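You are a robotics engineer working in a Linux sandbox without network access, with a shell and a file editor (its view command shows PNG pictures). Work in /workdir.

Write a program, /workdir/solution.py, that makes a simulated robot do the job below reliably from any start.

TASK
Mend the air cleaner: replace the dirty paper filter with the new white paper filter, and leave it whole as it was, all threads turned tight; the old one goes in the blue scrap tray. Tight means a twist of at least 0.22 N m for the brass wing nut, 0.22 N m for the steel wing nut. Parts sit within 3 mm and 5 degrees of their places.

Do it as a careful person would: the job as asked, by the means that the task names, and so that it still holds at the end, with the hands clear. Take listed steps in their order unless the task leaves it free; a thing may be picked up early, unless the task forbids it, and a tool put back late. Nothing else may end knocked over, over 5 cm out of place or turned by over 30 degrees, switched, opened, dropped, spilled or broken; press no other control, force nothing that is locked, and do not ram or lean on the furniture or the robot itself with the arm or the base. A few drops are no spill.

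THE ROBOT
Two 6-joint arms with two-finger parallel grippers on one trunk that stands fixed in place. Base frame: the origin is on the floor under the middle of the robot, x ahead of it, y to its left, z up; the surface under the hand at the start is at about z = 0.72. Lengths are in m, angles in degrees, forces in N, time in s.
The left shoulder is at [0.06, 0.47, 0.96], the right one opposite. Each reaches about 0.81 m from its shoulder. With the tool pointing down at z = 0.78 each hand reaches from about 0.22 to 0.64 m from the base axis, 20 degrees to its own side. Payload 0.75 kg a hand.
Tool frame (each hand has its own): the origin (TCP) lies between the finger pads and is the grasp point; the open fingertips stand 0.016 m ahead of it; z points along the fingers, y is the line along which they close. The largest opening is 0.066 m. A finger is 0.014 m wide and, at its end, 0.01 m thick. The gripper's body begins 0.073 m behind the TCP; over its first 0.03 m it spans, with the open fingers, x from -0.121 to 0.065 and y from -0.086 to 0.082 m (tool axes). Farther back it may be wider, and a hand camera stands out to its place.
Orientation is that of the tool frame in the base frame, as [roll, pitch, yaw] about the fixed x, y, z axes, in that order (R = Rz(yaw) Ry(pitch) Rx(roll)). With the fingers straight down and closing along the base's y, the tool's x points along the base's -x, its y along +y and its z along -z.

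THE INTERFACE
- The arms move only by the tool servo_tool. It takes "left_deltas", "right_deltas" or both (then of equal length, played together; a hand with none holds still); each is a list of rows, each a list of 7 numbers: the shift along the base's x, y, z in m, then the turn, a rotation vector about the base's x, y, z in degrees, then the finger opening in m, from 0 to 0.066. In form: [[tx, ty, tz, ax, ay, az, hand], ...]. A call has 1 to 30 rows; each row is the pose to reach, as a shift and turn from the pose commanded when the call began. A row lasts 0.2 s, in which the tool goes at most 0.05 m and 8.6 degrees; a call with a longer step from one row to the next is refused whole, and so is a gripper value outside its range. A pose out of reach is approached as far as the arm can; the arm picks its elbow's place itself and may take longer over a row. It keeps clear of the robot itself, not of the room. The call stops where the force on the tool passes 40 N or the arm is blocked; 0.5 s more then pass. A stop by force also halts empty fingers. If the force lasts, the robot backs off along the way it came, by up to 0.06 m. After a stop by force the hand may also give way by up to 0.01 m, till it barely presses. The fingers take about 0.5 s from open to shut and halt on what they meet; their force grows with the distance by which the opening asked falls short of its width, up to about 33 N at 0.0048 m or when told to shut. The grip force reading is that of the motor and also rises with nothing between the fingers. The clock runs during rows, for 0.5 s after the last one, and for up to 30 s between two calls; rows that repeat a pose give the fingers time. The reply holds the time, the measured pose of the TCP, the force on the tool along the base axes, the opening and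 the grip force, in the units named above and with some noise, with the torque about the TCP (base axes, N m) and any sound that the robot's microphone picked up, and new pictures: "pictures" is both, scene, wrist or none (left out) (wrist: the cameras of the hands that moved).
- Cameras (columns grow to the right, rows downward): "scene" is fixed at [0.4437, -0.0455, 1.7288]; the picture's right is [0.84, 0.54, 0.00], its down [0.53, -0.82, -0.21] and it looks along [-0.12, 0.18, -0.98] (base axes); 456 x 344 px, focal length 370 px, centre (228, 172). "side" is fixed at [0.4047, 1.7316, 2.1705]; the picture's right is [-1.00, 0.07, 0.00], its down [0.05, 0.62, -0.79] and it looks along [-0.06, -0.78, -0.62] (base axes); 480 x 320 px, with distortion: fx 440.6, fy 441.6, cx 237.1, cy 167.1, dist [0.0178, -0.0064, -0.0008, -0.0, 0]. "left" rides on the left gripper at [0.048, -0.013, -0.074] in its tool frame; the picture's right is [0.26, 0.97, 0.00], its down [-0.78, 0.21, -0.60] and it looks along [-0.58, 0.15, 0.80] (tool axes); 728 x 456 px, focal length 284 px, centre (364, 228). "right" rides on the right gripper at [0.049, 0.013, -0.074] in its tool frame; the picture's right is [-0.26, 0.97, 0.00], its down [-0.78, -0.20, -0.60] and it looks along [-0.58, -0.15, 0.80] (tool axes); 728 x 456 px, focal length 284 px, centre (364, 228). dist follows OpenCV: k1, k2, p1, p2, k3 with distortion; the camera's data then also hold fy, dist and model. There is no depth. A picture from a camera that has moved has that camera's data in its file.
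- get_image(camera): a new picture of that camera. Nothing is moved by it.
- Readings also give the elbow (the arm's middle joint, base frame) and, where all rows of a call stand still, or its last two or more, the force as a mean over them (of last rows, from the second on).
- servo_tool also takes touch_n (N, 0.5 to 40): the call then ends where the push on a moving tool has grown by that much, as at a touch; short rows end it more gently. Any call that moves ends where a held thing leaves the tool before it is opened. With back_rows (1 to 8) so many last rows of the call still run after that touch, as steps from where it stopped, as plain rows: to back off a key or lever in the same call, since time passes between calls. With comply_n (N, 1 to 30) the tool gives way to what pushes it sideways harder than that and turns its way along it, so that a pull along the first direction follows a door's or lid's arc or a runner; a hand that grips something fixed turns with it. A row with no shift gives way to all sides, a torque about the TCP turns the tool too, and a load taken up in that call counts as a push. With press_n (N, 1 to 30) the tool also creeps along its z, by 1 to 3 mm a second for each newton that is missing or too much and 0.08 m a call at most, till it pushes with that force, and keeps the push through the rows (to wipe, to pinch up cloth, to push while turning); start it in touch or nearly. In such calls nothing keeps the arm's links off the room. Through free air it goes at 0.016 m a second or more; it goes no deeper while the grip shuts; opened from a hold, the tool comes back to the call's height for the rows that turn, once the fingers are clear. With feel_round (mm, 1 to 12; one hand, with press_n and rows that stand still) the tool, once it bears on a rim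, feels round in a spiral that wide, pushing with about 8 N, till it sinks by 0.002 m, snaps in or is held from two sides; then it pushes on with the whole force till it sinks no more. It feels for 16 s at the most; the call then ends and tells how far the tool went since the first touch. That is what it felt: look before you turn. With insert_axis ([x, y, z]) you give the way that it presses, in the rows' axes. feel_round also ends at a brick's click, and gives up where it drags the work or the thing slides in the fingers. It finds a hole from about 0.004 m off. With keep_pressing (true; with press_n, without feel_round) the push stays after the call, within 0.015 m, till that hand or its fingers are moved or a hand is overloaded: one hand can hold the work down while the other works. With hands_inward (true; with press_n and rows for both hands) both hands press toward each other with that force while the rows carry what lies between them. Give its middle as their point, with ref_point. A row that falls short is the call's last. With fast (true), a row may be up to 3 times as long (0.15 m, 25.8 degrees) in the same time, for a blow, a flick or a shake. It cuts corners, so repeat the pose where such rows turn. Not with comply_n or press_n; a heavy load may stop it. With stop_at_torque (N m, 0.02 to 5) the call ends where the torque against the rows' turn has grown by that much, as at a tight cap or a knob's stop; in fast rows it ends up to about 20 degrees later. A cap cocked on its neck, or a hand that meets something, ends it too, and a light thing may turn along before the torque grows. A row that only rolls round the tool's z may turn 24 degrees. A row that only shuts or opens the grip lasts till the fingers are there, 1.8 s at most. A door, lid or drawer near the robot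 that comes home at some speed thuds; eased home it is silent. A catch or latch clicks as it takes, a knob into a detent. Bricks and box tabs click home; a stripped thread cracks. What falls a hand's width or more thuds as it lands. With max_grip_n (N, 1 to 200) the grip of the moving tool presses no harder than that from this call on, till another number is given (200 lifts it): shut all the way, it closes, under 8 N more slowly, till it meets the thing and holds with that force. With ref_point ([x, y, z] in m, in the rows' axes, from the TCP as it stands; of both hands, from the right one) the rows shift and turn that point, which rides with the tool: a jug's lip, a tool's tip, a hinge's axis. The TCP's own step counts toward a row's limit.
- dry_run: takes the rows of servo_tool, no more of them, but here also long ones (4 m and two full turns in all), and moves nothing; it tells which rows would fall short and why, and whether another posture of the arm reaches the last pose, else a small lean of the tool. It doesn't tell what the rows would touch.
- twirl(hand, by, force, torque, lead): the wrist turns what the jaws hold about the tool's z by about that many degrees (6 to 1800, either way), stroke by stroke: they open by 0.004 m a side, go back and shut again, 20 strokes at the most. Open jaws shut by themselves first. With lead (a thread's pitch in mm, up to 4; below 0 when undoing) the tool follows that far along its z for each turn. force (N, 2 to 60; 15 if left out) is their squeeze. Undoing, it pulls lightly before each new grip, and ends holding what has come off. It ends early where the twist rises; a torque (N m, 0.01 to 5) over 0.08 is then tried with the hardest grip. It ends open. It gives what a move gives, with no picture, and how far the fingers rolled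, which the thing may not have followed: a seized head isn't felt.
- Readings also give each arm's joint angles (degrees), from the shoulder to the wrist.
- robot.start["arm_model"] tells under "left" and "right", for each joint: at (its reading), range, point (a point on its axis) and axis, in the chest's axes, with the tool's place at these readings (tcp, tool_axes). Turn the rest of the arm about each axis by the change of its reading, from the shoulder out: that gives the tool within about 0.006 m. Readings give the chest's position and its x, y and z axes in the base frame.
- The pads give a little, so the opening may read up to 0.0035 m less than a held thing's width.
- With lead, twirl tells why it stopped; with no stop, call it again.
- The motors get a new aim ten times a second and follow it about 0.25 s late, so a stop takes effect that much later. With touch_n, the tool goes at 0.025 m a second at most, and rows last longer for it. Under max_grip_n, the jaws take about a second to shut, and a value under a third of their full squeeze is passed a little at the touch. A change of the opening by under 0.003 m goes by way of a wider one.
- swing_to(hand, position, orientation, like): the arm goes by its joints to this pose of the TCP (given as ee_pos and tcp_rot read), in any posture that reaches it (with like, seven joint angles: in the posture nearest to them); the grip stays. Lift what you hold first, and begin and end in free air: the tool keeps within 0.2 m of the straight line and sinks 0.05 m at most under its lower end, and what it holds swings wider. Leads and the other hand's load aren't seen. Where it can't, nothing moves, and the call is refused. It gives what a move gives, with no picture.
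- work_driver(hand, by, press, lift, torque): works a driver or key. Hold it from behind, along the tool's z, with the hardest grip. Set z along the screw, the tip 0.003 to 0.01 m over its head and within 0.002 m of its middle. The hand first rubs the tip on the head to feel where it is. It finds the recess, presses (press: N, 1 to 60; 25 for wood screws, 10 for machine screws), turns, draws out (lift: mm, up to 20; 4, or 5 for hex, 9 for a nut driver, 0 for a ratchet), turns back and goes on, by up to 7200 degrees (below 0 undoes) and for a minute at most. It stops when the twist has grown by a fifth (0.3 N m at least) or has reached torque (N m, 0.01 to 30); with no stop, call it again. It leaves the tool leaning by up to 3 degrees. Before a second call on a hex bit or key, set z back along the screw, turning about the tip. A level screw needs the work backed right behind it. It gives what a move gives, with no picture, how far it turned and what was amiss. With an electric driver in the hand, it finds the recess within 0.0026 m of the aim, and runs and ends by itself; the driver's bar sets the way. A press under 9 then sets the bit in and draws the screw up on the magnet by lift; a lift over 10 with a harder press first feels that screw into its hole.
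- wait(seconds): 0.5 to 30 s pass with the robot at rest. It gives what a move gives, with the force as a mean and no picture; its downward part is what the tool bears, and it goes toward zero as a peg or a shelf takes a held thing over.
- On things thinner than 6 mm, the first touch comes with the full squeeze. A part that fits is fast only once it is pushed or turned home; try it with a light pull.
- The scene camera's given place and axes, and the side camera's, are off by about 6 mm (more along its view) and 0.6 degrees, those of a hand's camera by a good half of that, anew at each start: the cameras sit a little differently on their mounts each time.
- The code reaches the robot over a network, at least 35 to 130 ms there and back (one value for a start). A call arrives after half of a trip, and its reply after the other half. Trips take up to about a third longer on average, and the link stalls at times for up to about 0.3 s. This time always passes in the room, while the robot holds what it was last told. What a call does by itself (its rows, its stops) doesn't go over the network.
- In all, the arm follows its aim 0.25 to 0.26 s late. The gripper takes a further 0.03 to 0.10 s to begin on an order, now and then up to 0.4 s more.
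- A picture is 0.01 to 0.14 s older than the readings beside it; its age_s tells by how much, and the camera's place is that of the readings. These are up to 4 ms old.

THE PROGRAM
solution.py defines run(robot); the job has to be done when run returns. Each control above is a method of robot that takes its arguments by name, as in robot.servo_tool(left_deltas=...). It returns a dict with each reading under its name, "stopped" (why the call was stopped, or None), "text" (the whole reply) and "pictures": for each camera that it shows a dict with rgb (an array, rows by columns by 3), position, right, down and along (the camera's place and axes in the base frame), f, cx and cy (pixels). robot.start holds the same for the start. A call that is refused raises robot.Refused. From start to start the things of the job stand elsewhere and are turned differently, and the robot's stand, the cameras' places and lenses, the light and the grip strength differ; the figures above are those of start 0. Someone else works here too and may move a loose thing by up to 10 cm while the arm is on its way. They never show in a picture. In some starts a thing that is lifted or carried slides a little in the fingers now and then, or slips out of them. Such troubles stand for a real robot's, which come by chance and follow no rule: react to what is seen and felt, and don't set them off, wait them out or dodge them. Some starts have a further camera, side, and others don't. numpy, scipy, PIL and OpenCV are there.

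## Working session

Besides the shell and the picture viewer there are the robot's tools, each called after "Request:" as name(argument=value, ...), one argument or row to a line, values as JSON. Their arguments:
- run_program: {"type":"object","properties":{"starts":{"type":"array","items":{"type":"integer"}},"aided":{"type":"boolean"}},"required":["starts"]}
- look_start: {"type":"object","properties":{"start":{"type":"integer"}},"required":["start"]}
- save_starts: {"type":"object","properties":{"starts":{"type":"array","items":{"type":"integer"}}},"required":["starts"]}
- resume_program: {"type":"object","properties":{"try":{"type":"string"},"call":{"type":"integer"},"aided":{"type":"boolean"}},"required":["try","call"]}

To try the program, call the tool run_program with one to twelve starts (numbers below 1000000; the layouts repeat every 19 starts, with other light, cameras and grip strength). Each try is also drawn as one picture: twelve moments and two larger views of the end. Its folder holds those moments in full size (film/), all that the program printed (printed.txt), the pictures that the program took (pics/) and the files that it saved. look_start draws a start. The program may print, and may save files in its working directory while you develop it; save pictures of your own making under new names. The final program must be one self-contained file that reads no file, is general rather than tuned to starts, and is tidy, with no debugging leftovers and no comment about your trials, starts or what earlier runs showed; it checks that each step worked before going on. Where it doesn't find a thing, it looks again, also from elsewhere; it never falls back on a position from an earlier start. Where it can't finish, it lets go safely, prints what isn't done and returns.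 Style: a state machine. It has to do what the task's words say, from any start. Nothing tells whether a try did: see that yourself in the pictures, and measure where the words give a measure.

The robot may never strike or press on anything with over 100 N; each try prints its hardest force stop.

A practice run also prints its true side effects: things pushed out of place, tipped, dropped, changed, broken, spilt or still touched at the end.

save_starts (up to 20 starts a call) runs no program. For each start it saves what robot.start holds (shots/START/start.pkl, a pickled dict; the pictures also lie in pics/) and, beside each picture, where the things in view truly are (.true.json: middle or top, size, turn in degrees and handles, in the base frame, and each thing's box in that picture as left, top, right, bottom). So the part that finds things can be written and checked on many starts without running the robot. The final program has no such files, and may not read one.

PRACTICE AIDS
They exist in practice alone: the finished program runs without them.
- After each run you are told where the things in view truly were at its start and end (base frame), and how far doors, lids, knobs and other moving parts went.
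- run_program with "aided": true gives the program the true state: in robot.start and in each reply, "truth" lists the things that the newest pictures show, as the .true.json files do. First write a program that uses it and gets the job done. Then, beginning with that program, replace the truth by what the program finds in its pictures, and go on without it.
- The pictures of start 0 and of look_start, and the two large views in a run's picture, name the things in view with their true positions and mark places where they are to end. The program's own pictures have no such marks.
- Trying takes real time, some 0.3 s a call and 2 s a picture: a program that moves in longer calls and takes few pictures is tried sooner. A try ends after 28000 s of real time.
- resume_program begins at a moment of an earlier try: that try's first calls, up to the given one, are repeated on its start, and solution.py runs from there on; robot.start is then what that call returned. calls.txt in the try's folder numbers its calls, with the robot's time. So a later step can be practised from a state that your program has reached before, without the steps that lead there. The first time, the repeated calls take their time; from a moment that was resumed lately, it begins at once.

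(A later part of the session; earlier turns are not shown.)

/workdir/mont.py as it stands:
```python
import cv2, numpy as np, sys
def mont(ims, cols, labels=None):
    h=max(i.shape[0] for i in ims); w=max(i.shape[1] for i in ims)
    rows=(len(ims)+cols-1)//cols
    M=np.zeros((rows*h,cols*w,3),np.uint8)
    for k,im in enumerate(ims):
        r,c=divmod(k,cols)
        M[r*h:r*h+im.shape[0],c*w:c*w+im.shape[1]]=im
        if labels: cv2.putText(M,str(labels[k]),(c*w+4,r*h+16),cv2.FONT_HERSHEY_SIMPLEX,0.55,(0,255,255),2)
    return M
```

View /workdir/tmp/a.png

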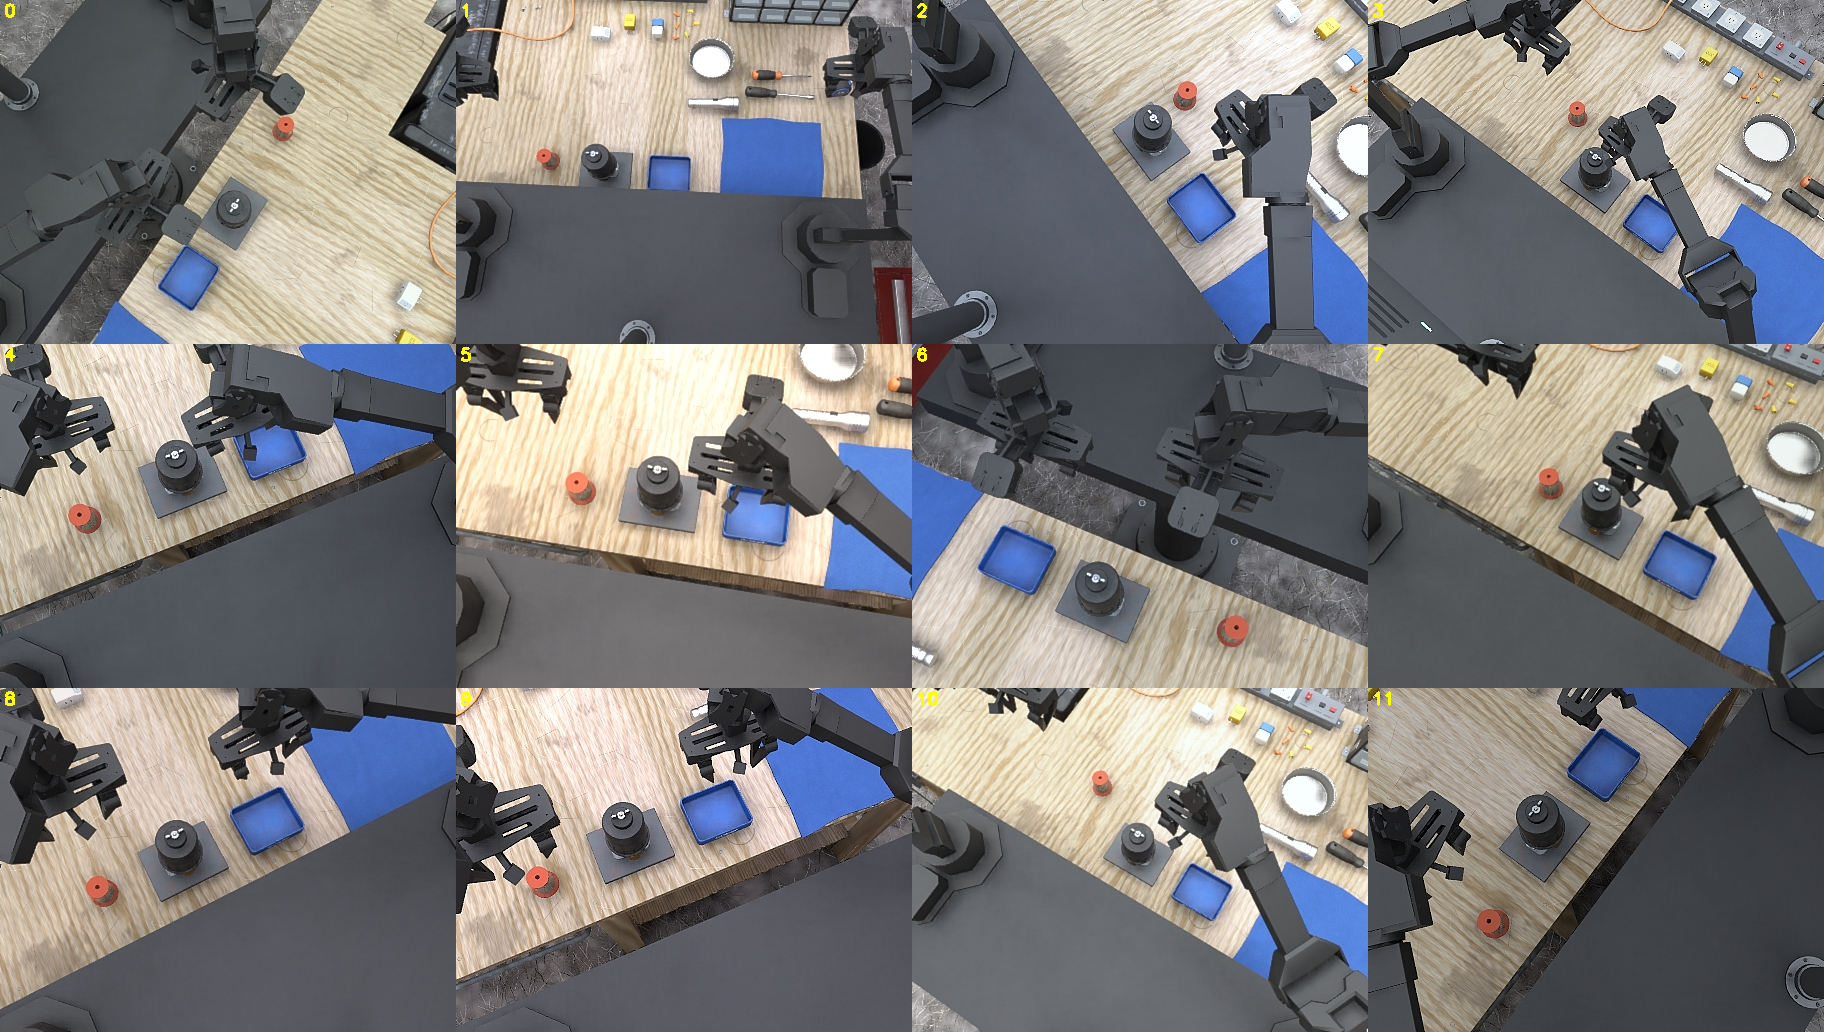

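View /workdir/tmp/b.png

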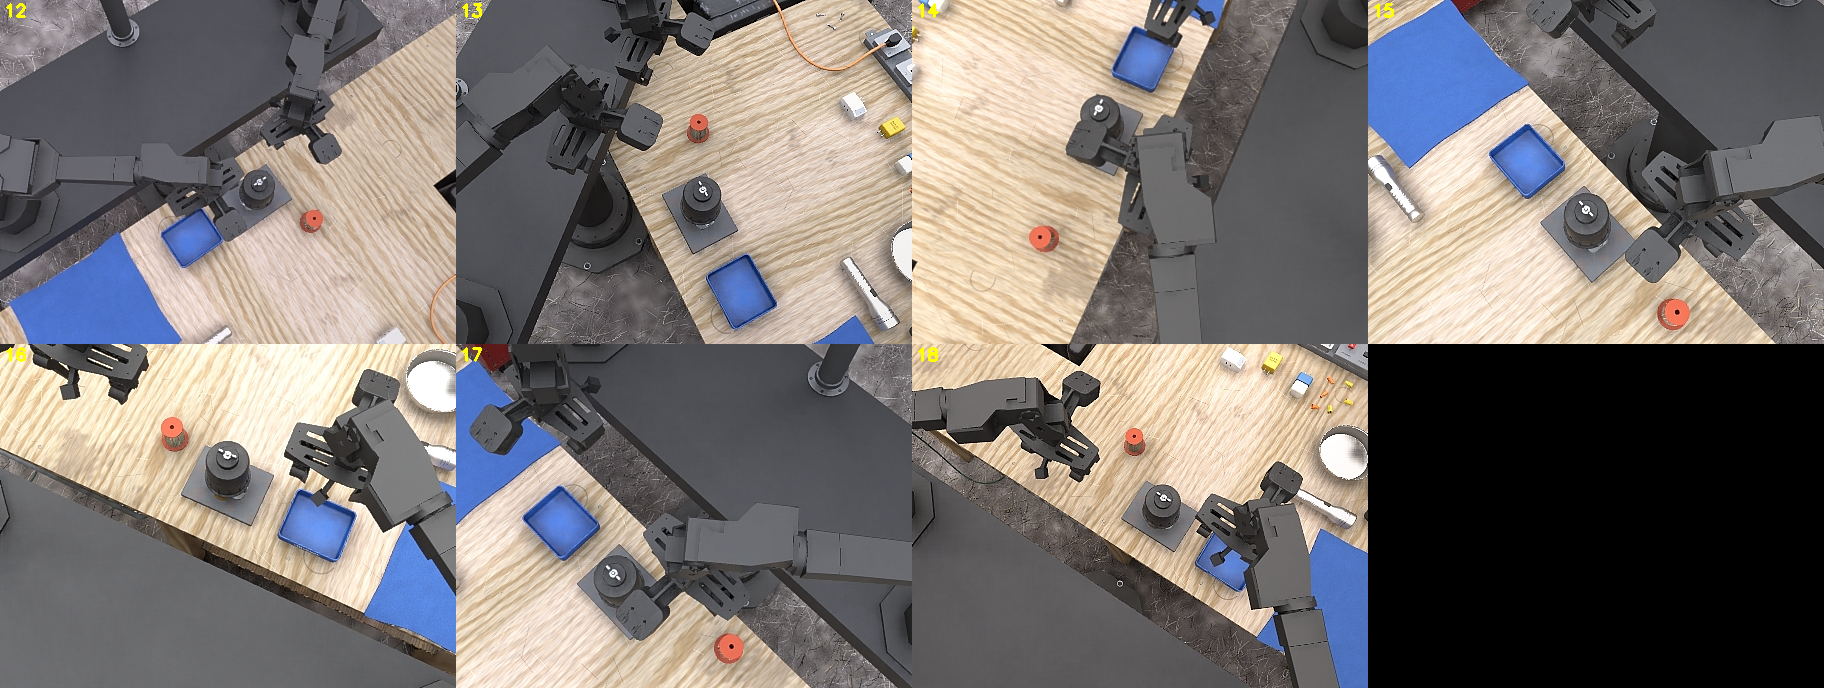

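```bash
cd /workdir; cat > devlib.py <<'EOF'
import numpy as np, pickle, cv2
from scipy.spatial.transform import Rotation as Rot
def Rm(rpy): return Rot.from_euler('xyz', rpy, degrees=True).as_matrix()
def down(yaw=0.0):
    return Rot.from_euler('z', yaw, degrees=True).as_matrix() @ np.diag([-1.,1.,-1.])
class Dev:
    def __init__(s, robot):
        s.r=robot; s.last=robot.start; s.log=[('start',{},robot.start)]
        s.w={h:min(0.066,s.last[h+'_width']) for h in('left','right')}
    def call(s,name,**k):
        o=getattr(s.r,name)(**k)
        s.log.append((name,k,o))
        if 'left_ee_pos' in o or 'right_ee_pos' in o:
            s.last={**s.last,**o}
        return o
    def pose(s,h): return np.array(s.last[h+'_ee_pos']), Rm(s.last[h+'_tcp_rot'])
    def show(s,h,tag=''):
        o=s.last
        print(len(s.log)-1,tag,'t',o['time_s'],o[h+'_ee_pos'],o[h+'_tcp_rot'],'F',o[h+'_contact_force'],'M',o[h+'_moment'],'w',o[h+'_width'],o[h+'_gripper_force'],'stop',o['stopped'])
    def delta(s,h,d,rv=(0,0,0),w=None,step=0.03,astep=7,hold=0,**k):
        if w is not None: s.w[h]=w
        d=np.array(d,float); rv=np.array(rv,float)
        n=int(max(1,np.ceil(np.linalg.norm(d)/step),np.ceil(np.linalg.norm(rv)/astep)))
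        n=min(n,30-hold)
        rows=[[*map(float,d*(i+1)/n),*map(float,rv*(i+1)/n),s.w[h]] for i in range(n)]
        rows+=[rows[-1]]*hold
        k.setdefault('pictures','none')
        return s.call('servo_tool',**{h+'_deltas':rows},**k)
    def goto(s,h,p,R,it=2,**k):
        for i in range(it):
            p0,R0=s.pose(h)
            o=s.delta(h,np.array(p)-p0,Rot.from_matrix(R@R0.T).as_rotvec(degrees=True),**k)
            s.show(h,'goto')
        return o
    def pic(s,c): return s.call('get_image',camera=c)
    def save(s):
        pickle.dump(s.log,open('log.pkl','wb'))
def truth(o,name):
    T=o['truth']
    if isinstance(T,dict): T=T.get('things',T)
    for t in T:
        if t['name']==name: return t
EOF
cat devlib.py > solution.py; cat >> solution.py <<'EOF'
def run(robot):
    d=Dev(robot)
    print(robot.start['truth'])
    c=np.array(truth(robot.start,'steel wing nut')['centre'])
    d.goto('right',[0.3,-0.3,1.05],down(),it=1)
    o=d.goto('left',c+[0,0,0.12],down(),it=3)
    print(o['text'])
    o=d.pic('left'); print(o['text'], o.keys())
    d.goto('left',c+[0,0,0.04],down(),it=3)
    d.pic('left')
    d.goto('left',c+[-0.08,0,0.0],down(),it=2)
    d.pic('left')
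    d.goto('left',c+[-0.08,0,0.06],down(),it=1)
    d.goto('left',c+[0,0,0.06],down(90),it=2)
    d.pic('left')
    d.goto('left',c+[0,0,0.06],down(-90),it=2)
    d.pic('left')
    d.goto('left',c+[0,0,0.06],down(0),it=2)
    f=np.array(truth(robot.start,'white paper filter')['centre'])
    d.goto('left',[f[0],f[1],0.95],down(0),it=1)
    d.goto('left',f+[0,0,0.06],down(0),it=2)
    d.pic('left')
    d.delta('left',[0,0,0],w=0.0,hold=3); d.show('left')
    d.pic('left')
    d.save()
EOF
```

```text
(no output)
```

Request:
run_program(
  starts=[0],
  aided=true,
)

```text
start 0: the program ran to its end; ended at 32 s after 27 calls; force stops 0; side effects: none; picture: runs/002_start0/film.png
truly, at the start (base frame, m): white paper filter middle [0.397, 0.321, 0.75], turned -51.0 degrees; air cleaner cover middle [0.405, 0.05, 0.837], turned -90.0 degrees; steel wing nut middle [0.405, 0.05, 0.897], turned -90.0 degrees; scrap top [0.4, -0.15, 0.724], turned -90.0 degrees; air cleaner base middle [0.405, 0.05, 0.81], turned -90.0 degrees; blue scrap tray middle [0.4, -0.15, 0.735], turned -90.0 degrees
truly, at the end (base frame, m): white paper filter middle [0.397, 0.321, 0.75], turned -51.0 degrees; air cleaner cover middle [0.405, 0.05, 0.837], turned -90.0 degrees; steel wing nut middle [0.405, 0.05, 0.897], turned -90.0 degrees; scrap top [0.4, -0.15, 0.724], turned -90.0 degrees; air cleaner base middle [0.405, 0.05, 0.81], turned -90.0 degrees; blue scrap tray middle [0.4, -0.15, 0.735], turned -90.0 degrees; microfibre cloth middle [0.44, -0.471, 0.723]
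ight_tcp_rot: [-179.9, -0.7, 179.9]
right_contact_force: [7.2, 4.8, 2.9]
right_moment: [-0.15, 0.14, -0.03]
right_width: 0.0662
right_gripper_force: 0.1
right_joint angles: [34.7, -11.8, 0.0, 104.5, 0.3, 88.0, 34.7]
right_elbow: [0.0569, -0.4723, 1.2657]
left joints allow a turn about the tool's z of: [220.0, -120.0]
chest position: [0.0, 0.0001, 0.9602]
chest axes: [[1.0, 0.0, 0.0], [0.0, 1.0, 0.0], [0.0, 0.0, 1.0]]
taken dict_keys(['stopped', 'text', 'taken', 'truth', 'pictures'])
6 goto t 7.3 [0.4027, 0.0518, 0.922] [178.7, -1.1, -179.9] F [13.6, -16.6, -0.1] M [0.23, 0.04, 0.04] w 0.0664 0.1 stop None
7 goto t 8.1 [0.4042, 0.0501, 0.9316] [179.7, -0.3, 179.7] F [0.2, -0.1, -5.2] M [-0.12, -0.1, -0.03] w 0.0664 0.2 stop None
8 goto t 8.9 [0.4049, 0.0495, 0.9389] [-179.7, 0.2, 180.0] F [7.5, -9.0, -1.2] M [0.17, 0.19, -0.03] w 0.0664 0.1 stop None
10 goto t 10.7 [0.3266, 0.0509, 0.9036] [-179.7, 0.6, 180.0] F [8.4, -12.1, -2.8] M [-0.1, -0.02, 0.01] w 0.0664 0.1 stop None
11 goto t 11.5 [0.3251, 0.0505, 0.9033] [-179.6, 0.3, -179.9] F [6.7, -9.1, 0.6] M [0.08, -0.04, 0.0] w 0.0664 0.0 stop None
13 goto t 12.6 [0.3244, 0.0505, 0.9465] [179.3, -0.4, -179.9] F [1.2, 0.3, -6.3] M [-0.24, -0.1, -0.05] w 0.0664 0.1 stop None
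14 goto t 15.8 [0.4033, 0.0467, 0.9776] [-178.3, 2.3, -90.8] F [-13.1, 15.9, -5.6] M [-0.16, -0.18, -0.02] w 0.0664 0.0 stop None
15 goto t 16.6 [0.4058, 0.0497, 0.9391] [179.2, 1.6, -89.6] F [13.0, -16.1, 2.1] M [0.18, 0.07, -0.01] w 0.0664 0.0 stop None
17 goto t 18.5 [0.4069, 0.0515, 0.9439] [-179.1, 2.0, -55.5] F [-4.8, 5.1, -5.7] M [-0.26, -0.12, -0.05] w 0.0664 0.1 stop None
18 goto t 19.3 [0.4069, 0.0515, 0.9442] [-179.1, 1.9, -55.5] F [-3.7, 4.4, -5.3] M [-0.26, -0.12, -0.04] w 0.0664 0.1 stop None
20 goto t 23.7 [0.4064, 0.0505, 0.9721] [179.3, -3.1, -179.1] F [-4.5, 5.9, -0.7] M [0.05, 0.03, 0.03] w 0.0664 0.1 stop None
21 goto t 24.5 [0.4056, 0.0502, 0.9376] [178.4, -1.7, 179.9] F [14.9, -17.1, 1.5] M [0.11, 0.12, 0.0] w 0.0664 0.0 stop None
22 goto t 27.2 [0.3966, 0.3185, 0.9643] [-178.8, 0.4, 179.6] F [10.2, -4.8, 1.3] M [0.18, 0.2, -0.04] w 0.0664 0.1 stop None
23 goto t 29.0 [0.3972, 0.3226, 0.8231] [-178.7, 1.7, 179.9] F [2.0, -1.2, 4.2] M [0.04, 0.27, 0.07] w 0.0664 0.1 stop None
24 goto t 29.8 [0.3928, 0.323, 0.8068] [179.9, -0.4, -179.9] F [-8.2, 4.1, 2.3] M [-0.14, -0.27, 0.06] w 0.0664 0.0 stop None
26  t 31.7 [0.3932, 0.3229, 0.8064] [179.8, -0.4, -179.9] F [-4.4, 3.1, 2.7] M [-0.07, -0.03, 0.03] w 0.0 25.8 stop None
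```

```bash
cd /workdir; ls runs/002_start0 runs/002_start0/pics; head -c 5000 runs/002_start0/printed.txt | cut -c1-700; head -8 runs/002_start0/calls.txt | cut -c1-300; python3 -c "
from mont import *
import glob
fs=sorted(glob.glob('runs/002_start0/pics/*_left.png'))[1:]
print(fs)
ims=[cv2.imread(f) for f in fs]
cv2.imwrite('tmp/a.png',mont(ims[:6],2,[f[-12:] for f in fs]))
"
```

```text
runs/002_start0:
calls.txt
film
film.png
log.pkl
pics
printed.txt
solution.py

runs/002_start0/pics:
000_left.json
000_left.png
000_right.json
000_right.png
000_scene.json
000_scene.png
000_side.json
000_side.png
006_left.json
006_left.png
010_left.json
010_left.png
014_left.json
014_left.png
019_left.json
019_left.png
022_left.json
022_left.png
030_left.json
030_left.png
032_left.json
032_left.png
[{'name': 'white paper filter', 'centre': [0.397, 0.321, 0.75], 'size': [0.058, 0.058, 0.06], 'yaw': -51.0, 'tilt': 0, 'foot_top_z': [0.72, 0.78]}, {'name': 'air cleaner cover', 'centre': [0.405, 0.05, 0.837], 'size': [0.081, 0.081, 0.102], 'yaw': -90.0, 'tilt': 0, 'foot_top_z': [0.786, 0.888]}, {'name': 'steel wing nut', 'centre': [0.405, 0.05, 0.897], 'size': [0.037, 0.015, 0.018], 'yaw': -90.0, 'tilt': 0, 'foot_top_z': [0.888, 0.906]}, {'name': 'scrap', 'top': [0.4, -0.15, 0.724], 'size': [0.124, 0.104], 'yaw': -90.0}, {'name': 'air cleaner base', 'centre': [0.405, 0.05, 0.81], 'size': [0.16, 0.12, 0.181], 'yaw': -90.0, 'tilt': 0, 'foot_top_z': [0.72, 0.901]}, {'name': 'blue scrap tray', 
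1 goto t 2.4 [0.3014, -0.2996, 1.0529] [-179.9, -0.6, -179.9] F [8.5, 5.4, 4.1] M [-0.24, 0.17, -0.02] w 0.0662 0.1 stop None
2 goto t 4.4 [0.4047, 0.0528, 1.0162] [179.9, 0.0, 179.9] F [-11.3, 14.7, -7.2] M [-0.07, -0.21, -0.02] w 0.0664 0.1 stop None
3 goto t 5.2 [0.4057, 0.0493, 1.017] [-180.0, 0.0, 179.9] F [-12.2, 15.1, -6.7] M [-0.17, -0.24, 0.0] w 0.0664 0.1 stop None
4 goto t 6.0 [0.4052, 0.049, 1.0131] [179.7, -0.2, -179.6] F [5.8, -6.6, 3.9] M [0.28, 0.16, 0.02] w 0.0664 0.0 stop None
time_s: 6.0
left_ee_pos: [0.4052, 0.049, 1.0131]
left_tcp_rot: [179.7, -0.2, -179.6]
left_contact_force: [5.8, -6.6, 3.9]
left_moment: [0.28, 0.16, 0.02]
left_width: 0.0664
left_gripper_force: 0.0
left_joint angles: [50.7, 47.1, 0.0, 25.0, 0.0, 108.2, 51.0]
left_elbow: [0.2236, 0.2713, 1.1219]
right_ee_pos: [0.3014, -0.3012, 1.0521]
right_tcp_rot: [-179.9, -0.7, 179.9]
right_contact_force: [7.2, 4.8, 2.9]
right_moment: [-0.15, 0.14, -0.03]
right_width: 0.0662
right_gripper_force: 0.1
right_joint angles: [34.7, -11.8, 0.0, 104.5, 0.3, 88.0, 34.7]
right_elbow: [0.0569, -0.4723, 1.2657]
left joints allow a turn about the tool's z of: [220.0, -120.0]
chest position: [0.0, 0.0001, 0.9602]
chest axes: [[1.0, 0.0, 0.0], [0.0, 1.0, 0.0], [0.0, 0.0, 1.0]]
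taken dict_keys(['stopped', 'text', 'taken', 'truth', 'pictures'])
6 goto t 7.3 [0.4027, 0.0518, 0.922] [178.7, -1.1, -179.9] F [13.6, -16.6, -0.1] M [0.23, 0.04, 0.04] w 0.0664 0.1 stop None
7 goto t 8.1 [0.4042, 0.0501, 0.9316] [179.7, -0.3, 179.7] F [0.2, -0.1, -5.2] M [-0.12, -0.1, -0.03] w 0.0664 0.2 stop None
8 goto t 8.9 [0.4049, 0.0495, 0.9389] [-179.7, 0.2, 180.0] F [7.5, -9.0, -1.2] M [0.17, 0.19, -0.03] w 0.0664 0.1 stop None
10 goto t 10.7 [0.3266, 0.0509, 0.9036] [-179.7, 0.6, 180.0] F [8.4, -12.1, -2.8] M [-0.1, -0.02, 0.01] w 0.0664 0.1 stop None
11 goto t 11.5 [0.3251, 0.0505, 0.9033] [-179.6, 0.3, -179.9] F [6.7, -9.1, 0.6] M [0.08, -0.04, 0.0] w 0.0664 0.0 stop None
13 goto t 12.6 [0.3244, 0.0505, 0.9465] [179.3, -0.4, -179.9] F [1.2, 0.3, -6.3] M [-0.24, -0.1, -0.05] w 0.0664 0.1 stop None
14 goto t 15.8 [0.4033, 0.0467, 0.9776] [-178.3, 2.3, -90.8] F [-13.1, 15.9, -5.6] M [-0.16, -0.18, -0.02] w 0.0664 0.0 stop None
15 goto t 16.6 [0.4058, 0.0497, 0.9391] [179.2, 1.6, -89.6] F [13.0, -16.1, 2.1] M [0.18, 0.07, -0.01] w 0.0664 0.0 stop None
17 goto t 18.5 [0.4069, 0.0515, 0.9439] [-179.1, 2.0, -55.5] F [-4.8, 5.1, -5.7] M [-0.26, -0.12, -0.05] w 0.0664 0.1 stop None
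18 goto t 19.3 [0.4069, 0.0515, 0.9442] [-179.1, 1.9, -55.5] F [-3.7, 4.4, -5.3] M [-0.26, -0.12, -0.04] w 0.0664 0.1 stop None
20 goto t 23.7 [0.4064, 0.0505, 0.9721] [179.3, -3.1, -179.1] F [-4.5, 5.9, -0.7] M [0.05, 0.03, 0.03] w 0.0664 0.1 stop None
21 goto t 24.5 [0.4056, 0.0502, 0.9376] [178.4, -1.7, 179.9] F [14.9, -17.1, 1.5] M [0.11, 0.12, 0.0] w 0.0664 0.0 stop None
22 goto t 27.2 [0.3966, 0.3185, 0.9643] [-178.8, 0.4, 179.6] F [10.2, -4.8, 1.3] M [0.18, 0.2, -0.04] w 0.0664 0.1 stop None
23 goto t 29.0 [0.3972, 0.3226, 0.8231] [-178.7, 1.7, 179.9] F [2.0, -1.2, 4.2] M [0.04, 0.27, 0.07] w 0.0664 0.1 stop None
24 goto t 29.8 [0.3928, 0.323, 0.8068] [179.9, -0.4, -179.9] F [-8.2, 4.1, 2.3] M [-0.14, -0.27, 0.06] w 0.0664 0.0 stop None
26  t 31.7 [0.3932, 0.3229, 0.8064] [179.8, -0.4, -179.9] F [-4.4, 3.1, 2.7] M [-0.07, -0.03, 0.03] w 0.0 25.8 stop None
1 2.4 s servo_tool
2 4.4 s servo_tool
3 5.2 s servo_tool
4 6.0 s servo_tool
5 6.1 s get_image
6 7.3 s servo_tool
7 8.1 s servo_tool
8 8.9 s servo_tool
['runs/002_start0/pics/006_left.png', 'runs/002_start0/pics/010_left.png', 'runs/002_start0/pics/014_left.png', 'runs/002_start0/pics/019_left.png', 'runs/002_start0/pics/022_left.png', 'runs/002_start0/pics/030_left.png', 'runs/002_start0/pics/032_left.png']
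```

View /workdir/tmp/a.png

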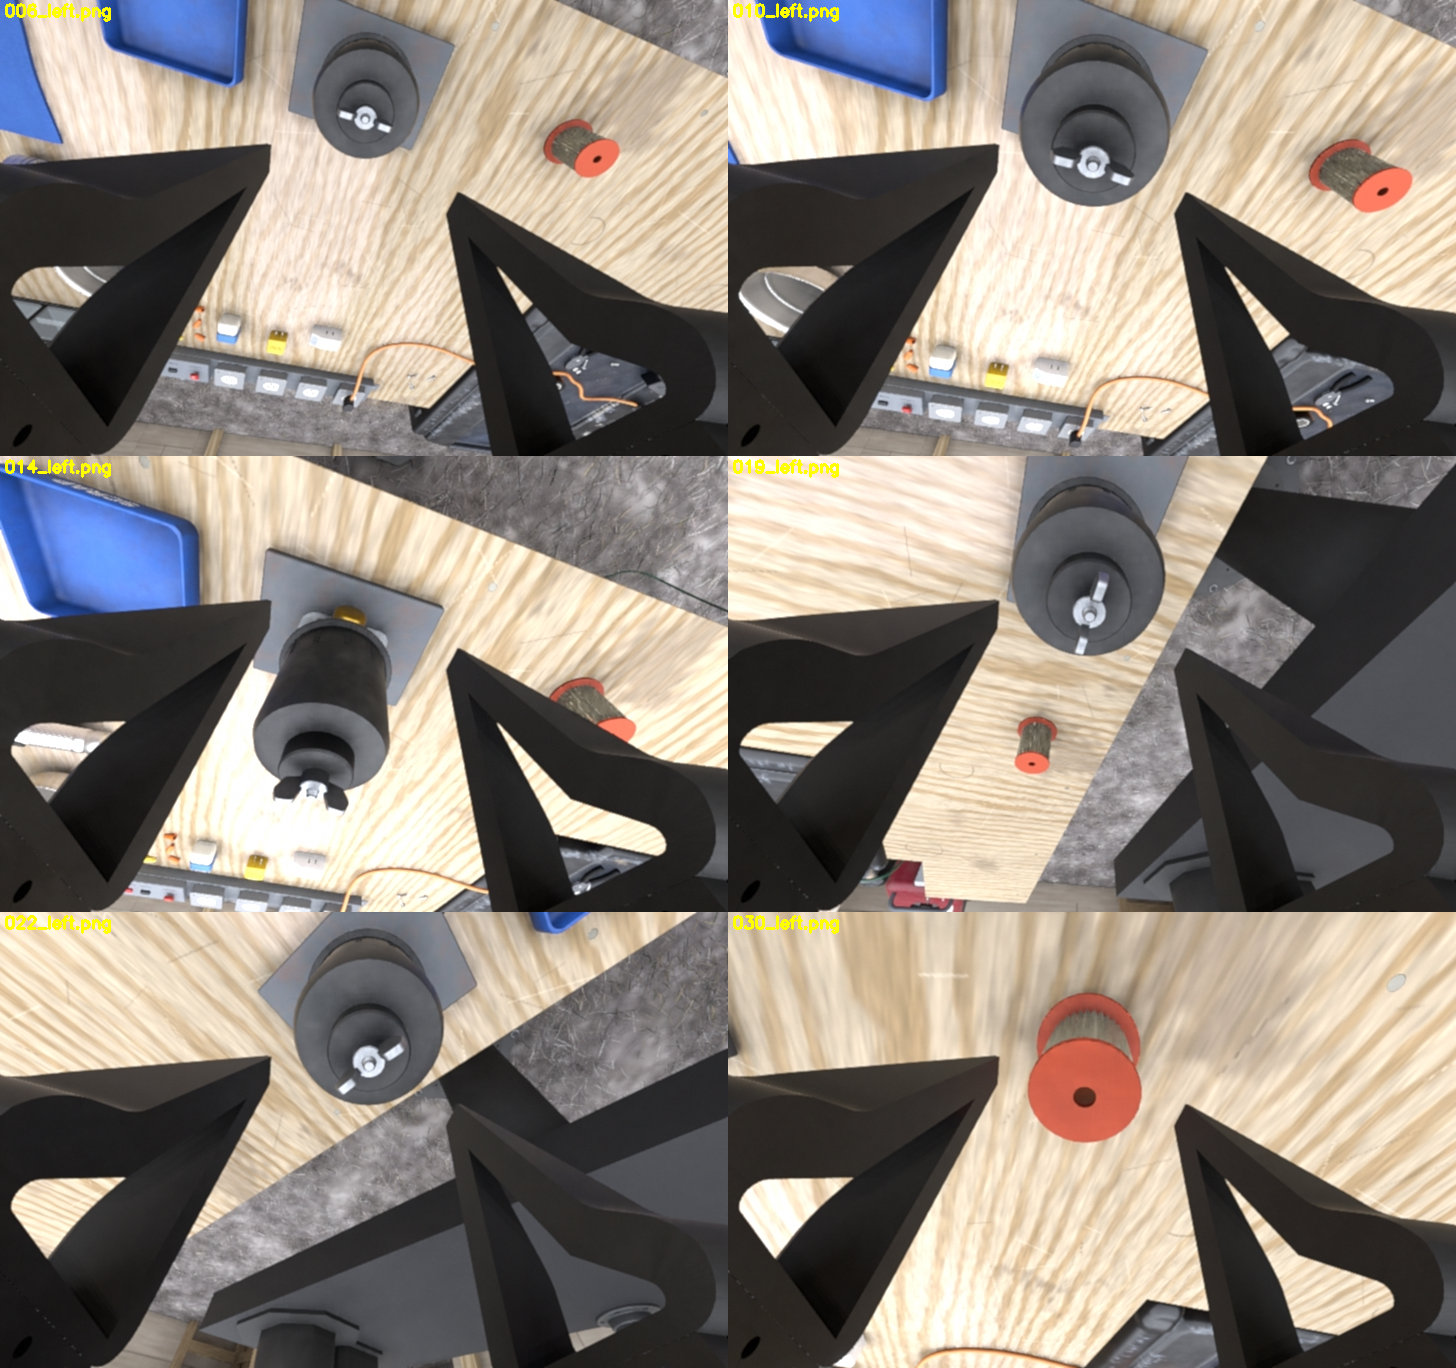

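```bash
cd /workdir; cat devlib.py > solution.py; cat >> solution.py <<'EOF'
def run(robot):
    d=Dev(robot)
    h='left'
    p0,R0=d.pose(h)
    cmd=p0.copy()
    def mv(v,**k):
        nonlocal cmd
        d.delta(h,v,**k); cmd=cmd+np.array(v)
        o=d.last
        print(np.round(np.array(v)*1000,1),'err',np.round((np.array(o[h+'_ee_pos'])-cmd)*1000,1),o[h+'_tcp_rot'],o[h+'_contact_force'],o[h+'_moment'],o[h+'_joint angles'])
    mv([0,0,0]); mv([0,0,0])
    mv(np.array([0.36,0.2,0.92])-p0)
    mv([0,0,0]); mv([0,0,0],hold=10)
    for ax in (2,0,1):
        for s in (1,-1):
            for i in range(7):
                v=[0,0,0]; v[ax]=s*0.002; mv(v)
    mv([0,0,0.03]); mv([0,0,0]); mv([0,0,-0.03]); mv([0,0,0])
    rng=np.random.default_rng(0)
    for i in range(60):
        v=rng.normal(size=3)*rng.choice([0.001,0.003,0.01]); rv=rng.normal(size=3)*rng.choice([0,0.5,2])
        d.delta(h,v,rv)
    d.save()
EOF
```

```text
(no output)
```

Request:
run_program(
  starts=[0],
  aided=true,
)

```text
start 0: the program ran to its end; ended at 94 s after 111 calls; force stops 0; side effects: none; picture: runs/003_start0/film.png
truly, at the start (base frame, m): white paper filter middle [0.397, 0.321, 0.75], turned -51.0 degrees; air cleaner cover middle [0.405, 0.05, 0.837], turned -90.0 degrees; steel wing nut middle [0.405, 0.05, 0.897], turned -90.0 degrees; scrap top [0.4, -0.15, 0.724], turned -90.0 degrees; air cleaner base middle [0.405, 0.05, 0.81], turned -90.0 degrees; blue scrap tray middle [0.4, -0.15, 0.735], turned -90.0 degrees
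truly, at the end (base frame, m): white paper filter middle [0.397, 0.321, 0.75], turned -51.0 degrees; air cleaner cover middle [0.405, 0.05, 0.837], turned -90.0 degrees; steel wing nut middle [0.405, 0.05, 0.897], turned -90.0 degrees; scrap top [0.4, -0.15, 0.724], turned -90.0 degrees; air cleaner base middle [0.405, 0.05, 0.81], turned -90.0 degrees; blue scrap tray middle [0.4, -0.15, 0.735], turned -90.0 degrees
8] [8.3, -6.7, 0.7] [0.22, 0.16, -0.03] [41.8, 14.6, 0.0, 99.4, 0.1, 67.7, 41.5]
[0. 2. 0.] err [-2.4  2.  -8.3] [178.7, -1.5, 179.8] [8.9, -8.6, -0.7] [0.22, 0.18, -0.03] [41.8, 14.5, 0.0, 99.9, 0.1, 67.6, 41.5]
[0. 2. 0.] err [-2.8  1.7 -8.2] [178.7, -1.6, -180.0] [8.5, -8.4, -0.5] [0.22, 0.23, 0.02] [41.6, 14.4, 0.0, 100.2, 0.1, 67.6, 41.5]
[0. 2. 0.] err [-2.7  1.4 -8.2] [178.7, -1.5, 179.9] [8.8, -8.7, -1.0] [0.2, 0.21, 0.0] [41.4, 14.1, 0.0, 100.5, 0.1, 67.4, 41.3]
[0. 2. 0.] err [-2.1  1.8 -8. ] [178.7, -1.5, 179.9] [8.3, -7.7, -0.8] [0.2, 0.2, -0.01] [41.1, 13.9, 0.0, 100.8, 0.1, 67.4, 41.0]
[0. 2. 0.] err [-2.5  1.4 -8.6] [178.7, -1.5, 179.9] [9.0, -9.2, -0.6] [0.22, 0.18, -0.02] [41.0, 13.7, 0.0, 101.1, 0.1, 67.1, 40.8]
[0. 2. 0.] err [-2.7  1.7 -8.4] [178.7, -1.5, 180.0] [8.0, -8.7, -1.4] [0.21, 0.18, -0.03] [40.8, 13.4, 0.0, 101.5, 0.1, 67.0, 40.6]
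[0. 2. 0.] err [-2.4  1.6 -8.1] [178.7, -1.5, 180.0] [8.7, -9.0, -1.6] [0.19, 0.2, 0.03] [40.5, 13.2, 0.0, 101.8, 0.1, 67.0, 40.4]
[ 0. -2.  0.] err [-2.4  3.7 -8.1] [178.8, -1.5, -180.0] [6.0, -4.8, -0.7] [0.22, 0.2, -0.01] [40.5, 13.2, 0.0, 101.8, 0.1, 67.0, 40.4]
[ 0. -2.  0.] err [-3.5  4.5 -7.8] [178.8, -1.5, 179.8] [0.3, 0.4, -2.4] [0.08, 0.09, -0.03] [40.7, 13.2, 0.0, 101.8, 0.1, 67.0, 40.5]
[ 0. -2.  0.] err [-3.   5.  -6.7] [178.9, -1.3, 179.8] [-2.6, 3.0, -4.7] [-0.01, -0.05, -0.04] [40.9, 13.2, 0.0, 101.6, 0.1, 67.0, 40.6]
[ 0. -2.  0.] err [-3.1  4.8 -5.2] [179.1, -1.1, 179.8] [-3.0, 3.6, -4.0] [-0.1, -0.16, -0.03] [41.1, 13.2, 0.0, 101.3, 0.1, 67.0, 40.9]
[ 0. -2.  0.] err [-3.1  4.9 -4.6] [179.2, -0.9, 179.8] [-4.5, 3.9, -2.9] [-0.07, -0.12, -0.06] [41.3, 13.2, 0.0, 101.1, 0.1, 67.0, 41.1]
[ 0. -2.  0.] err [-2.9  4.9 -3. ] [179.4, -0.8, 179.8] [-5.3, 4.2, -2.7] [-0.11, -0.18, -0.03] [41.5, 13.2, 0.0, 100.8, 0.1, 67.1, 41.3]
[ 0. -2.  0.] err [-2.8  4.7 -1.6] [179.5, -0.6, 179.8] [-5.8, 6.4, -2.3] [-0.17, -0.21, -0.04] [41.7, 13.2, 0.0, 100.5, 0.1, 67.1, 41.5]
[ 0.  0. 30.] err [ -2.3   4.2 -14.1] [178.5, -1.7, 179.8] [0.8, -0.1, -5.9] [-0.14, -0.17, -0.04] [41.7, 13.0, 0.0, 97.2, 0.1, 72.1, 41.5]
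[0 0 0] err [ -2.4   4.  -13.1] [178.5, -1.7, 179.8] [1.6, -1.0, -5.9] [-0.19, -0.24, -0.05] [41.8, 12.9, 0.0, 97.0, 0.1, 72.3, 41.5]
[  0.   0. -30.] err [-0.7  2.5  4.4] [179.9, -0.2, 179.8] [2.2, -1.6, 4.2] [0.17, 0.18, -0.03] [41.7, 12.9, 0.0, 99.6, 0.1, 67.7, 41.5]
[0 0 0] err [-0.8  2.7  3.6] [179.9, -0.2, 179.8] [2.8, -0.8, 3.5] [0.16, 0.2, 0.0] [41.7, 12.9, 0.0, 99.7, 0.1, 67.6, 41.5]
```

```bash
cd /workdir; cat > kin.py <<'EOF'
import numpy as np
from scipy.spatial.transform import Rotation as Rot
J6=[0,1,3,4,5,6]
def rv2m(v): return Rot.from_rotvec(v).as_matrix()
def m2rv(R): return Rot.from_matrix(R).as_rotvec()
class Kin:
    def __init__(s,start,h):
        m=start['arm_model'][h]
        s.at=np.radians(m['at'])[J6]
        s.pt=np.array(m['point'])[J6]+np.array(start['chest position'])
        s.ax=np.array(m['axis'])[J6]; s.ax/=np.linalg.norm(s.ax,axis=1)[:,None]
        s.tcp=np.array(m['tcp'])+np.array(start['chest position'])
        s.R=Rot.from_matrix(np.array(m['tool_axes']).T).as_matrix()
        s.rng=np.radians(m['range'])[J6]
    def fk(s,q):
        R=np.eye(3); t=np.zeros(3); A=[];P=[]
        for i in range(6):
            A.append(R@s.ax[i]); P.append(R@s.pt[i]+t)
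            Ri=rv2m(s.ax[i]*(q[i]-s.at[i]))
            t=R@(s.pt[i]-Ri@s.pt[i])+t; R=R@Ri
        p=R@s.tcp+t
        A=np.array(A);P=np.array(P)
        J=np.vstack([np.cross(A,p-P).T,A.T])
        return p,R@s.R,J
    def ik(s,p,R,q,n=50):
        q=np.array(q,float)
        for i in range(n):
            p0,R0,J=s.fk(q)
            e=np.r_[p-p0,m2rv(R@R0.T)]
            if np.linalg.norm(e)<1e-7: break
            dq=np.linalg.solve(J.T@J+1e-6*np.eye(6),J.T@e)
            q+=dq*min(1,0.3/np.abs(dq).max())
        return q,np.linalg.norm(e)
EOF
cat > id1.py <<'EOF'
import pickle,sys
from kin import *
from devlib import Rm
import matplotlib; matplotlib.use('Agg'); import matplotlib.pyplot as plt
L=pickle.load(open(sys.argv[1],'rb')); st=L[0][2]; h='left'
K=Kin(st,h)
pc=np.array(st[h+'_ee_pos']); Rc=Rm(st[h+'_tcp_rot']); qc=K.at.copy()
Q=[];QC=[];T=[];E=[]
for n,k,o in L[1:]:
    if n!='servo_tool' or h+'_deltas' not in k: continue
    r=k[h+'_deltas'][-1]
    pc=pc+r[:3]; Rc=rv2m(np.radians(r[3:6]))@Rc
    qc,e=K.ik(pc,Rc,qc)
    q=np.radians(o[h+'_joint angles'])[J6]
    p,R,J=K.fk(q)
    E.append(np.r_[(p-o[h+'_ee_pos'])*1000,np.degrees(m2rv(R@Rm(o[h+'_tcp_rot']).T))])
    Q.append(q);QC.append(qc.copy()); T.append(J.T@np.r_[o[h+'_contact_force'],o[h+'_moment']])
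Q=np.degrees(Q);QC=np.degrees(QC);T=np.array(T)
print(np.mean(E,0),np.std(E,0))
fig,ax=plt.subplots(6,3,figsize=(16,12))
for j in range(6):
    ax[j,0].plot(QC[3:,j],'r.-');ax[j,0].plot(Q[3:,j],'b.-')
    ax[j,1].plot((QC-Q)[3:,j],'k.-'); ax[j,2].plot((QC-Q)[3:,j],T[3:,j],'.')
plt.tight_layout();plt.savefig('tmp/a.png',dpi=90)
EOF
python3 id1.py runs/003_start0/log.pkl
```

```text
Traceback (most recent call last):
  File "/workdir/id1.py", line 4, in <module>
    import matplotlib; matplotlib.use('Agg'); import matplotlib.pyplot as plt
    ^^^^^^^^^^^^^^^^^
ModuleNotFoundError: No module named 'matplotlib'
```

```bash
cd /workdir; cat >> mont.py <<'EOF'
def plot(series, size=(520,170), title='', line=True):
    """series: list of (x,y,color)"""
    W,H=size; im=np.full((H,W,3),255,np.uint8)
    xs=np.concatenate([np.asarray(s[0],float) for s in series]); ys=np.concatenate([np.asarray(s[1],float) for s in series])
    x0,x1,y0,y1=xs.min(),xs.max()+1e-9,ys.min(),ys.max()+1e-9
    f=lambda x,y:(int(45+(x-x0)/(x1-x0)*(W-55)),int(H-18-(y-y0)/(y1-y0)*(H-30)))
    if y0<0<y1: cv2.line(im,f(x0,0),f(x1,0),(200,200,200))
    if x0<0<x1: cv2.line(im,f(0,y0),f(0,y1),(200,200,200))
    for x,y,c in series:
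        P=[f(a,b) for a,b in zip(x,y)]
        for i,p in enumerate(P):
            cv2.circle(im,p,2,c,-1)
            if line and i: cv2.line(im,P[i-1],p,c,1)
    t=lambda s,p:cv2.putText(im,s,p,cv2.FONT_HERSHEY_SIMPLEX,0.38,(0,0,0),1)
    t('%.3g'%y1,(1,14));t('%.3g'%y0,(1,H-18));t('%.3g'%x0,(40,H-4));t('%.3g'%x1,(W-45,H-4));t(title,(W//2-30,H-4))
    cv2.rectangle(im,(0,0),(W-1,H-1),(0,0,0))
    return im
EOF
python3 - <<'EOF'
s=open('/workdir/id1.py').read()
s=s.replace("import matplotlib; matplotlib.use('Agg'); import matplotlib.pyplot as plt","from mont import *")
s=s[:s.index('fig,ax')]+'''
ims=[];n=np.arange(len(Q))[3:]
for j in range(6):
    ims+=[plot([(n,QC[3:,j],(0,0,255)),(n,Q[3:,j],(255,0,0))]),plot([(n,(QC-Q)[3:,j],(0,0,0))]),plot([((QC-Q)[3:,j],T[3:,j],(0,0,0))],line=False)]
cv2.imwrite('tmp/a.png',mont(ims,3))
'''
open('/workdir/id1.py','w').write(s)
EOF
python3 id1.py runs/003_start0/log.pkl
```

```text
[-0.08717749  0.05518957  0.20248165  0.00199106  0.00740797 -0.00286279] [0.21551479 0.23767849 0.27119106 0.05322406 0.0522255  0.05430632]
```

View /workdir/tmp/a.png

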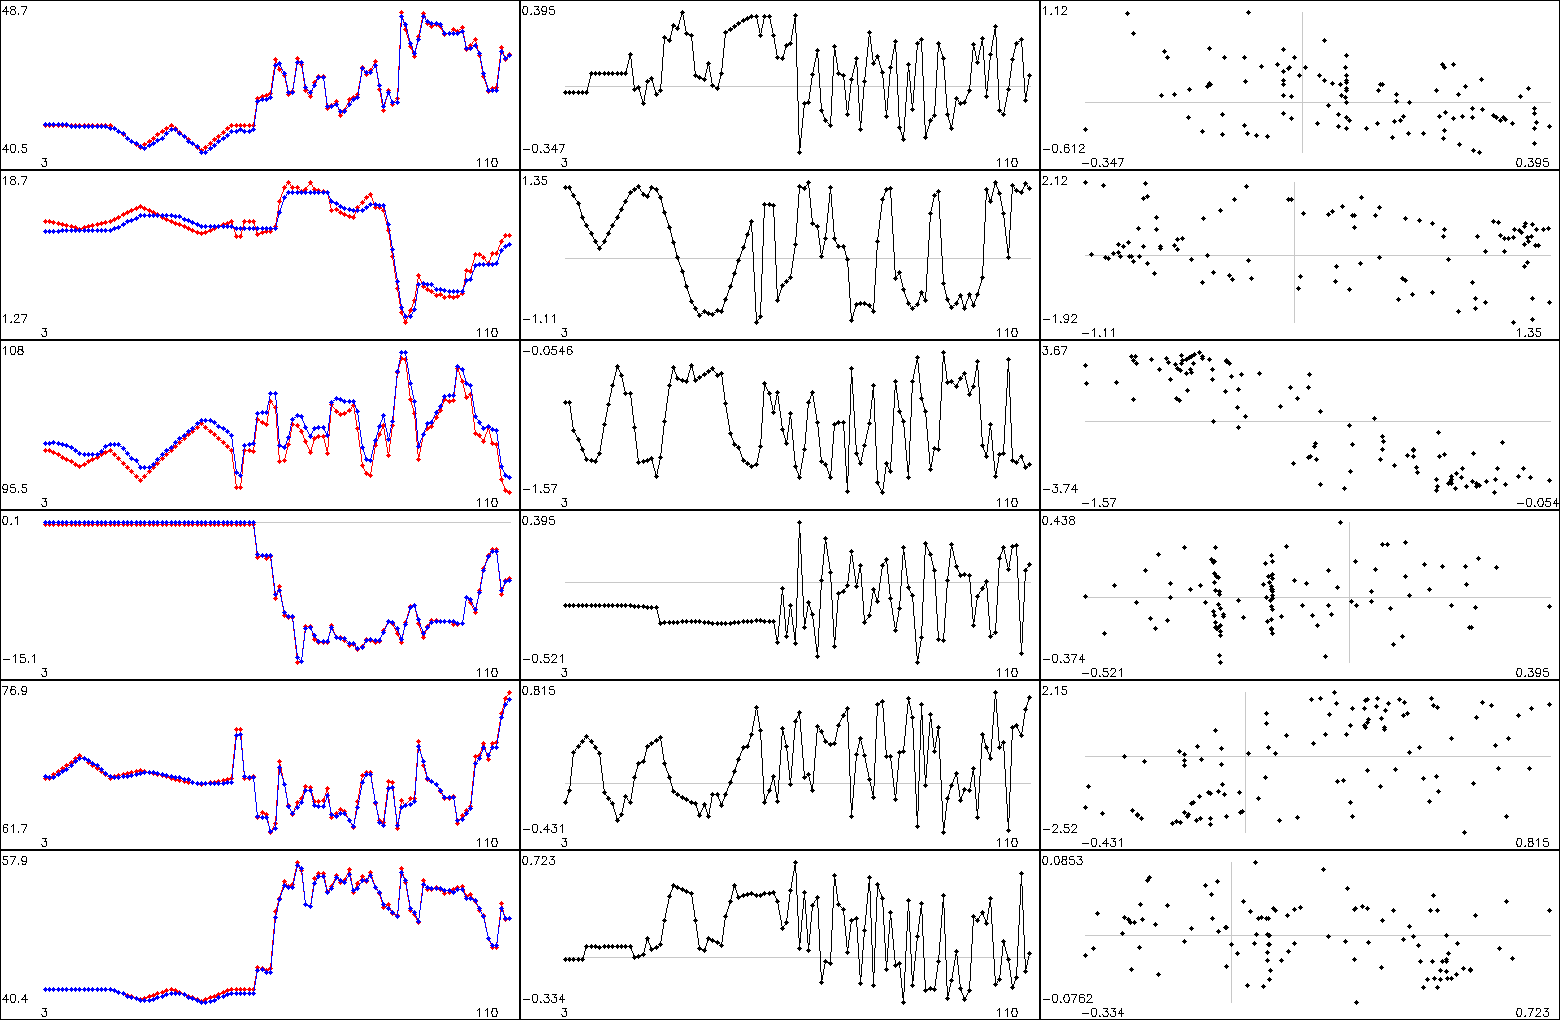

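```bash
cd /workdir; cat > ov.py <<'EOF'
import json,cv2,numpy as np
from kin import *
def load(f):
    j=json.load(open(f[:-4]+'.json')); im=cv2.imread(f)
    return im,np.array(j['position']),Rot.from_matrix(np.array([j['right'],j['down'],j['along']]).T).as_matrix(),j
def proj(P,p,R,j):
    X=(np.atleast_2d(P)-p)@R
    return X[:,:2]/X[:,2:]*j['f']+[j['cx'],j['cy']]
def circ(c,r,n=60):
    a=np.linspace(0,2*np.pi,n); return np.array(c)+np.c_[r*np.cos(a),r*np.sin(a),0*a]
def crop(im,x0,y0,x1,y1,s):
    o=cv2.resize(im[y0:y1,x0:x1],None,fx=s,fy=s,interpolation=cv2.INTER_CUBIC)
    for x in range((x0+19)//20*20,x1,20): cv2.putText(o,str(x),(int((x-x0+.5)*s),12),0,0.4,(0,255,0),1); cv2.line(o,(int((x-x0+.5)*s),0),(int((x-x0+.5)*s),18),(0,255,0))
    for y in range((y0+19)//20*20,y1,20): cv2.putText(o,str(y),(0,int((y-y0+.5)*s)-2),0,0.4,(0,255,0),1); cv2.line(o,(0,int((y-y0+.5)*s)),(18,int((y-y0+.5)*s)),(0,255,0))
    return o
def gam(im,g=0.6): return (255*(im/255.)**g).astype(np.uint8)
EOF
python3 - <<'EOF'
from ov import *
from mont import *
ims=[]
for n in ('010','014'):
    im,p,R,j=load(f'runs/002_start0/pics/{n}_left.png')
    im=gam(im)
    c=np.array([0.405,0.05,0])
    for P in (circ(c+[0,0,0.888],0.021),circ(c+[0,0,0.901],0.003),c+np.array([[-.06,-.08,.728],[.06,-.08,.728],[.06,.08,.728],[-.06,.08,.728],[-.06,-.08,.728]])):
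        for u in proj(P,p,R,j): cv2.circle(im,(int(u[0]),int(u[1])),0 if len(P)>5 else 1,(0,0,255),-1)
    ims.append(crop(im,240,0,490,240,3.4) if n=='010' else crop(im,230,80,480,370,3.4))
cv2.imwrite('tmp/a.png',mont(ims,2))
EOF
```

```text
(no output)
```

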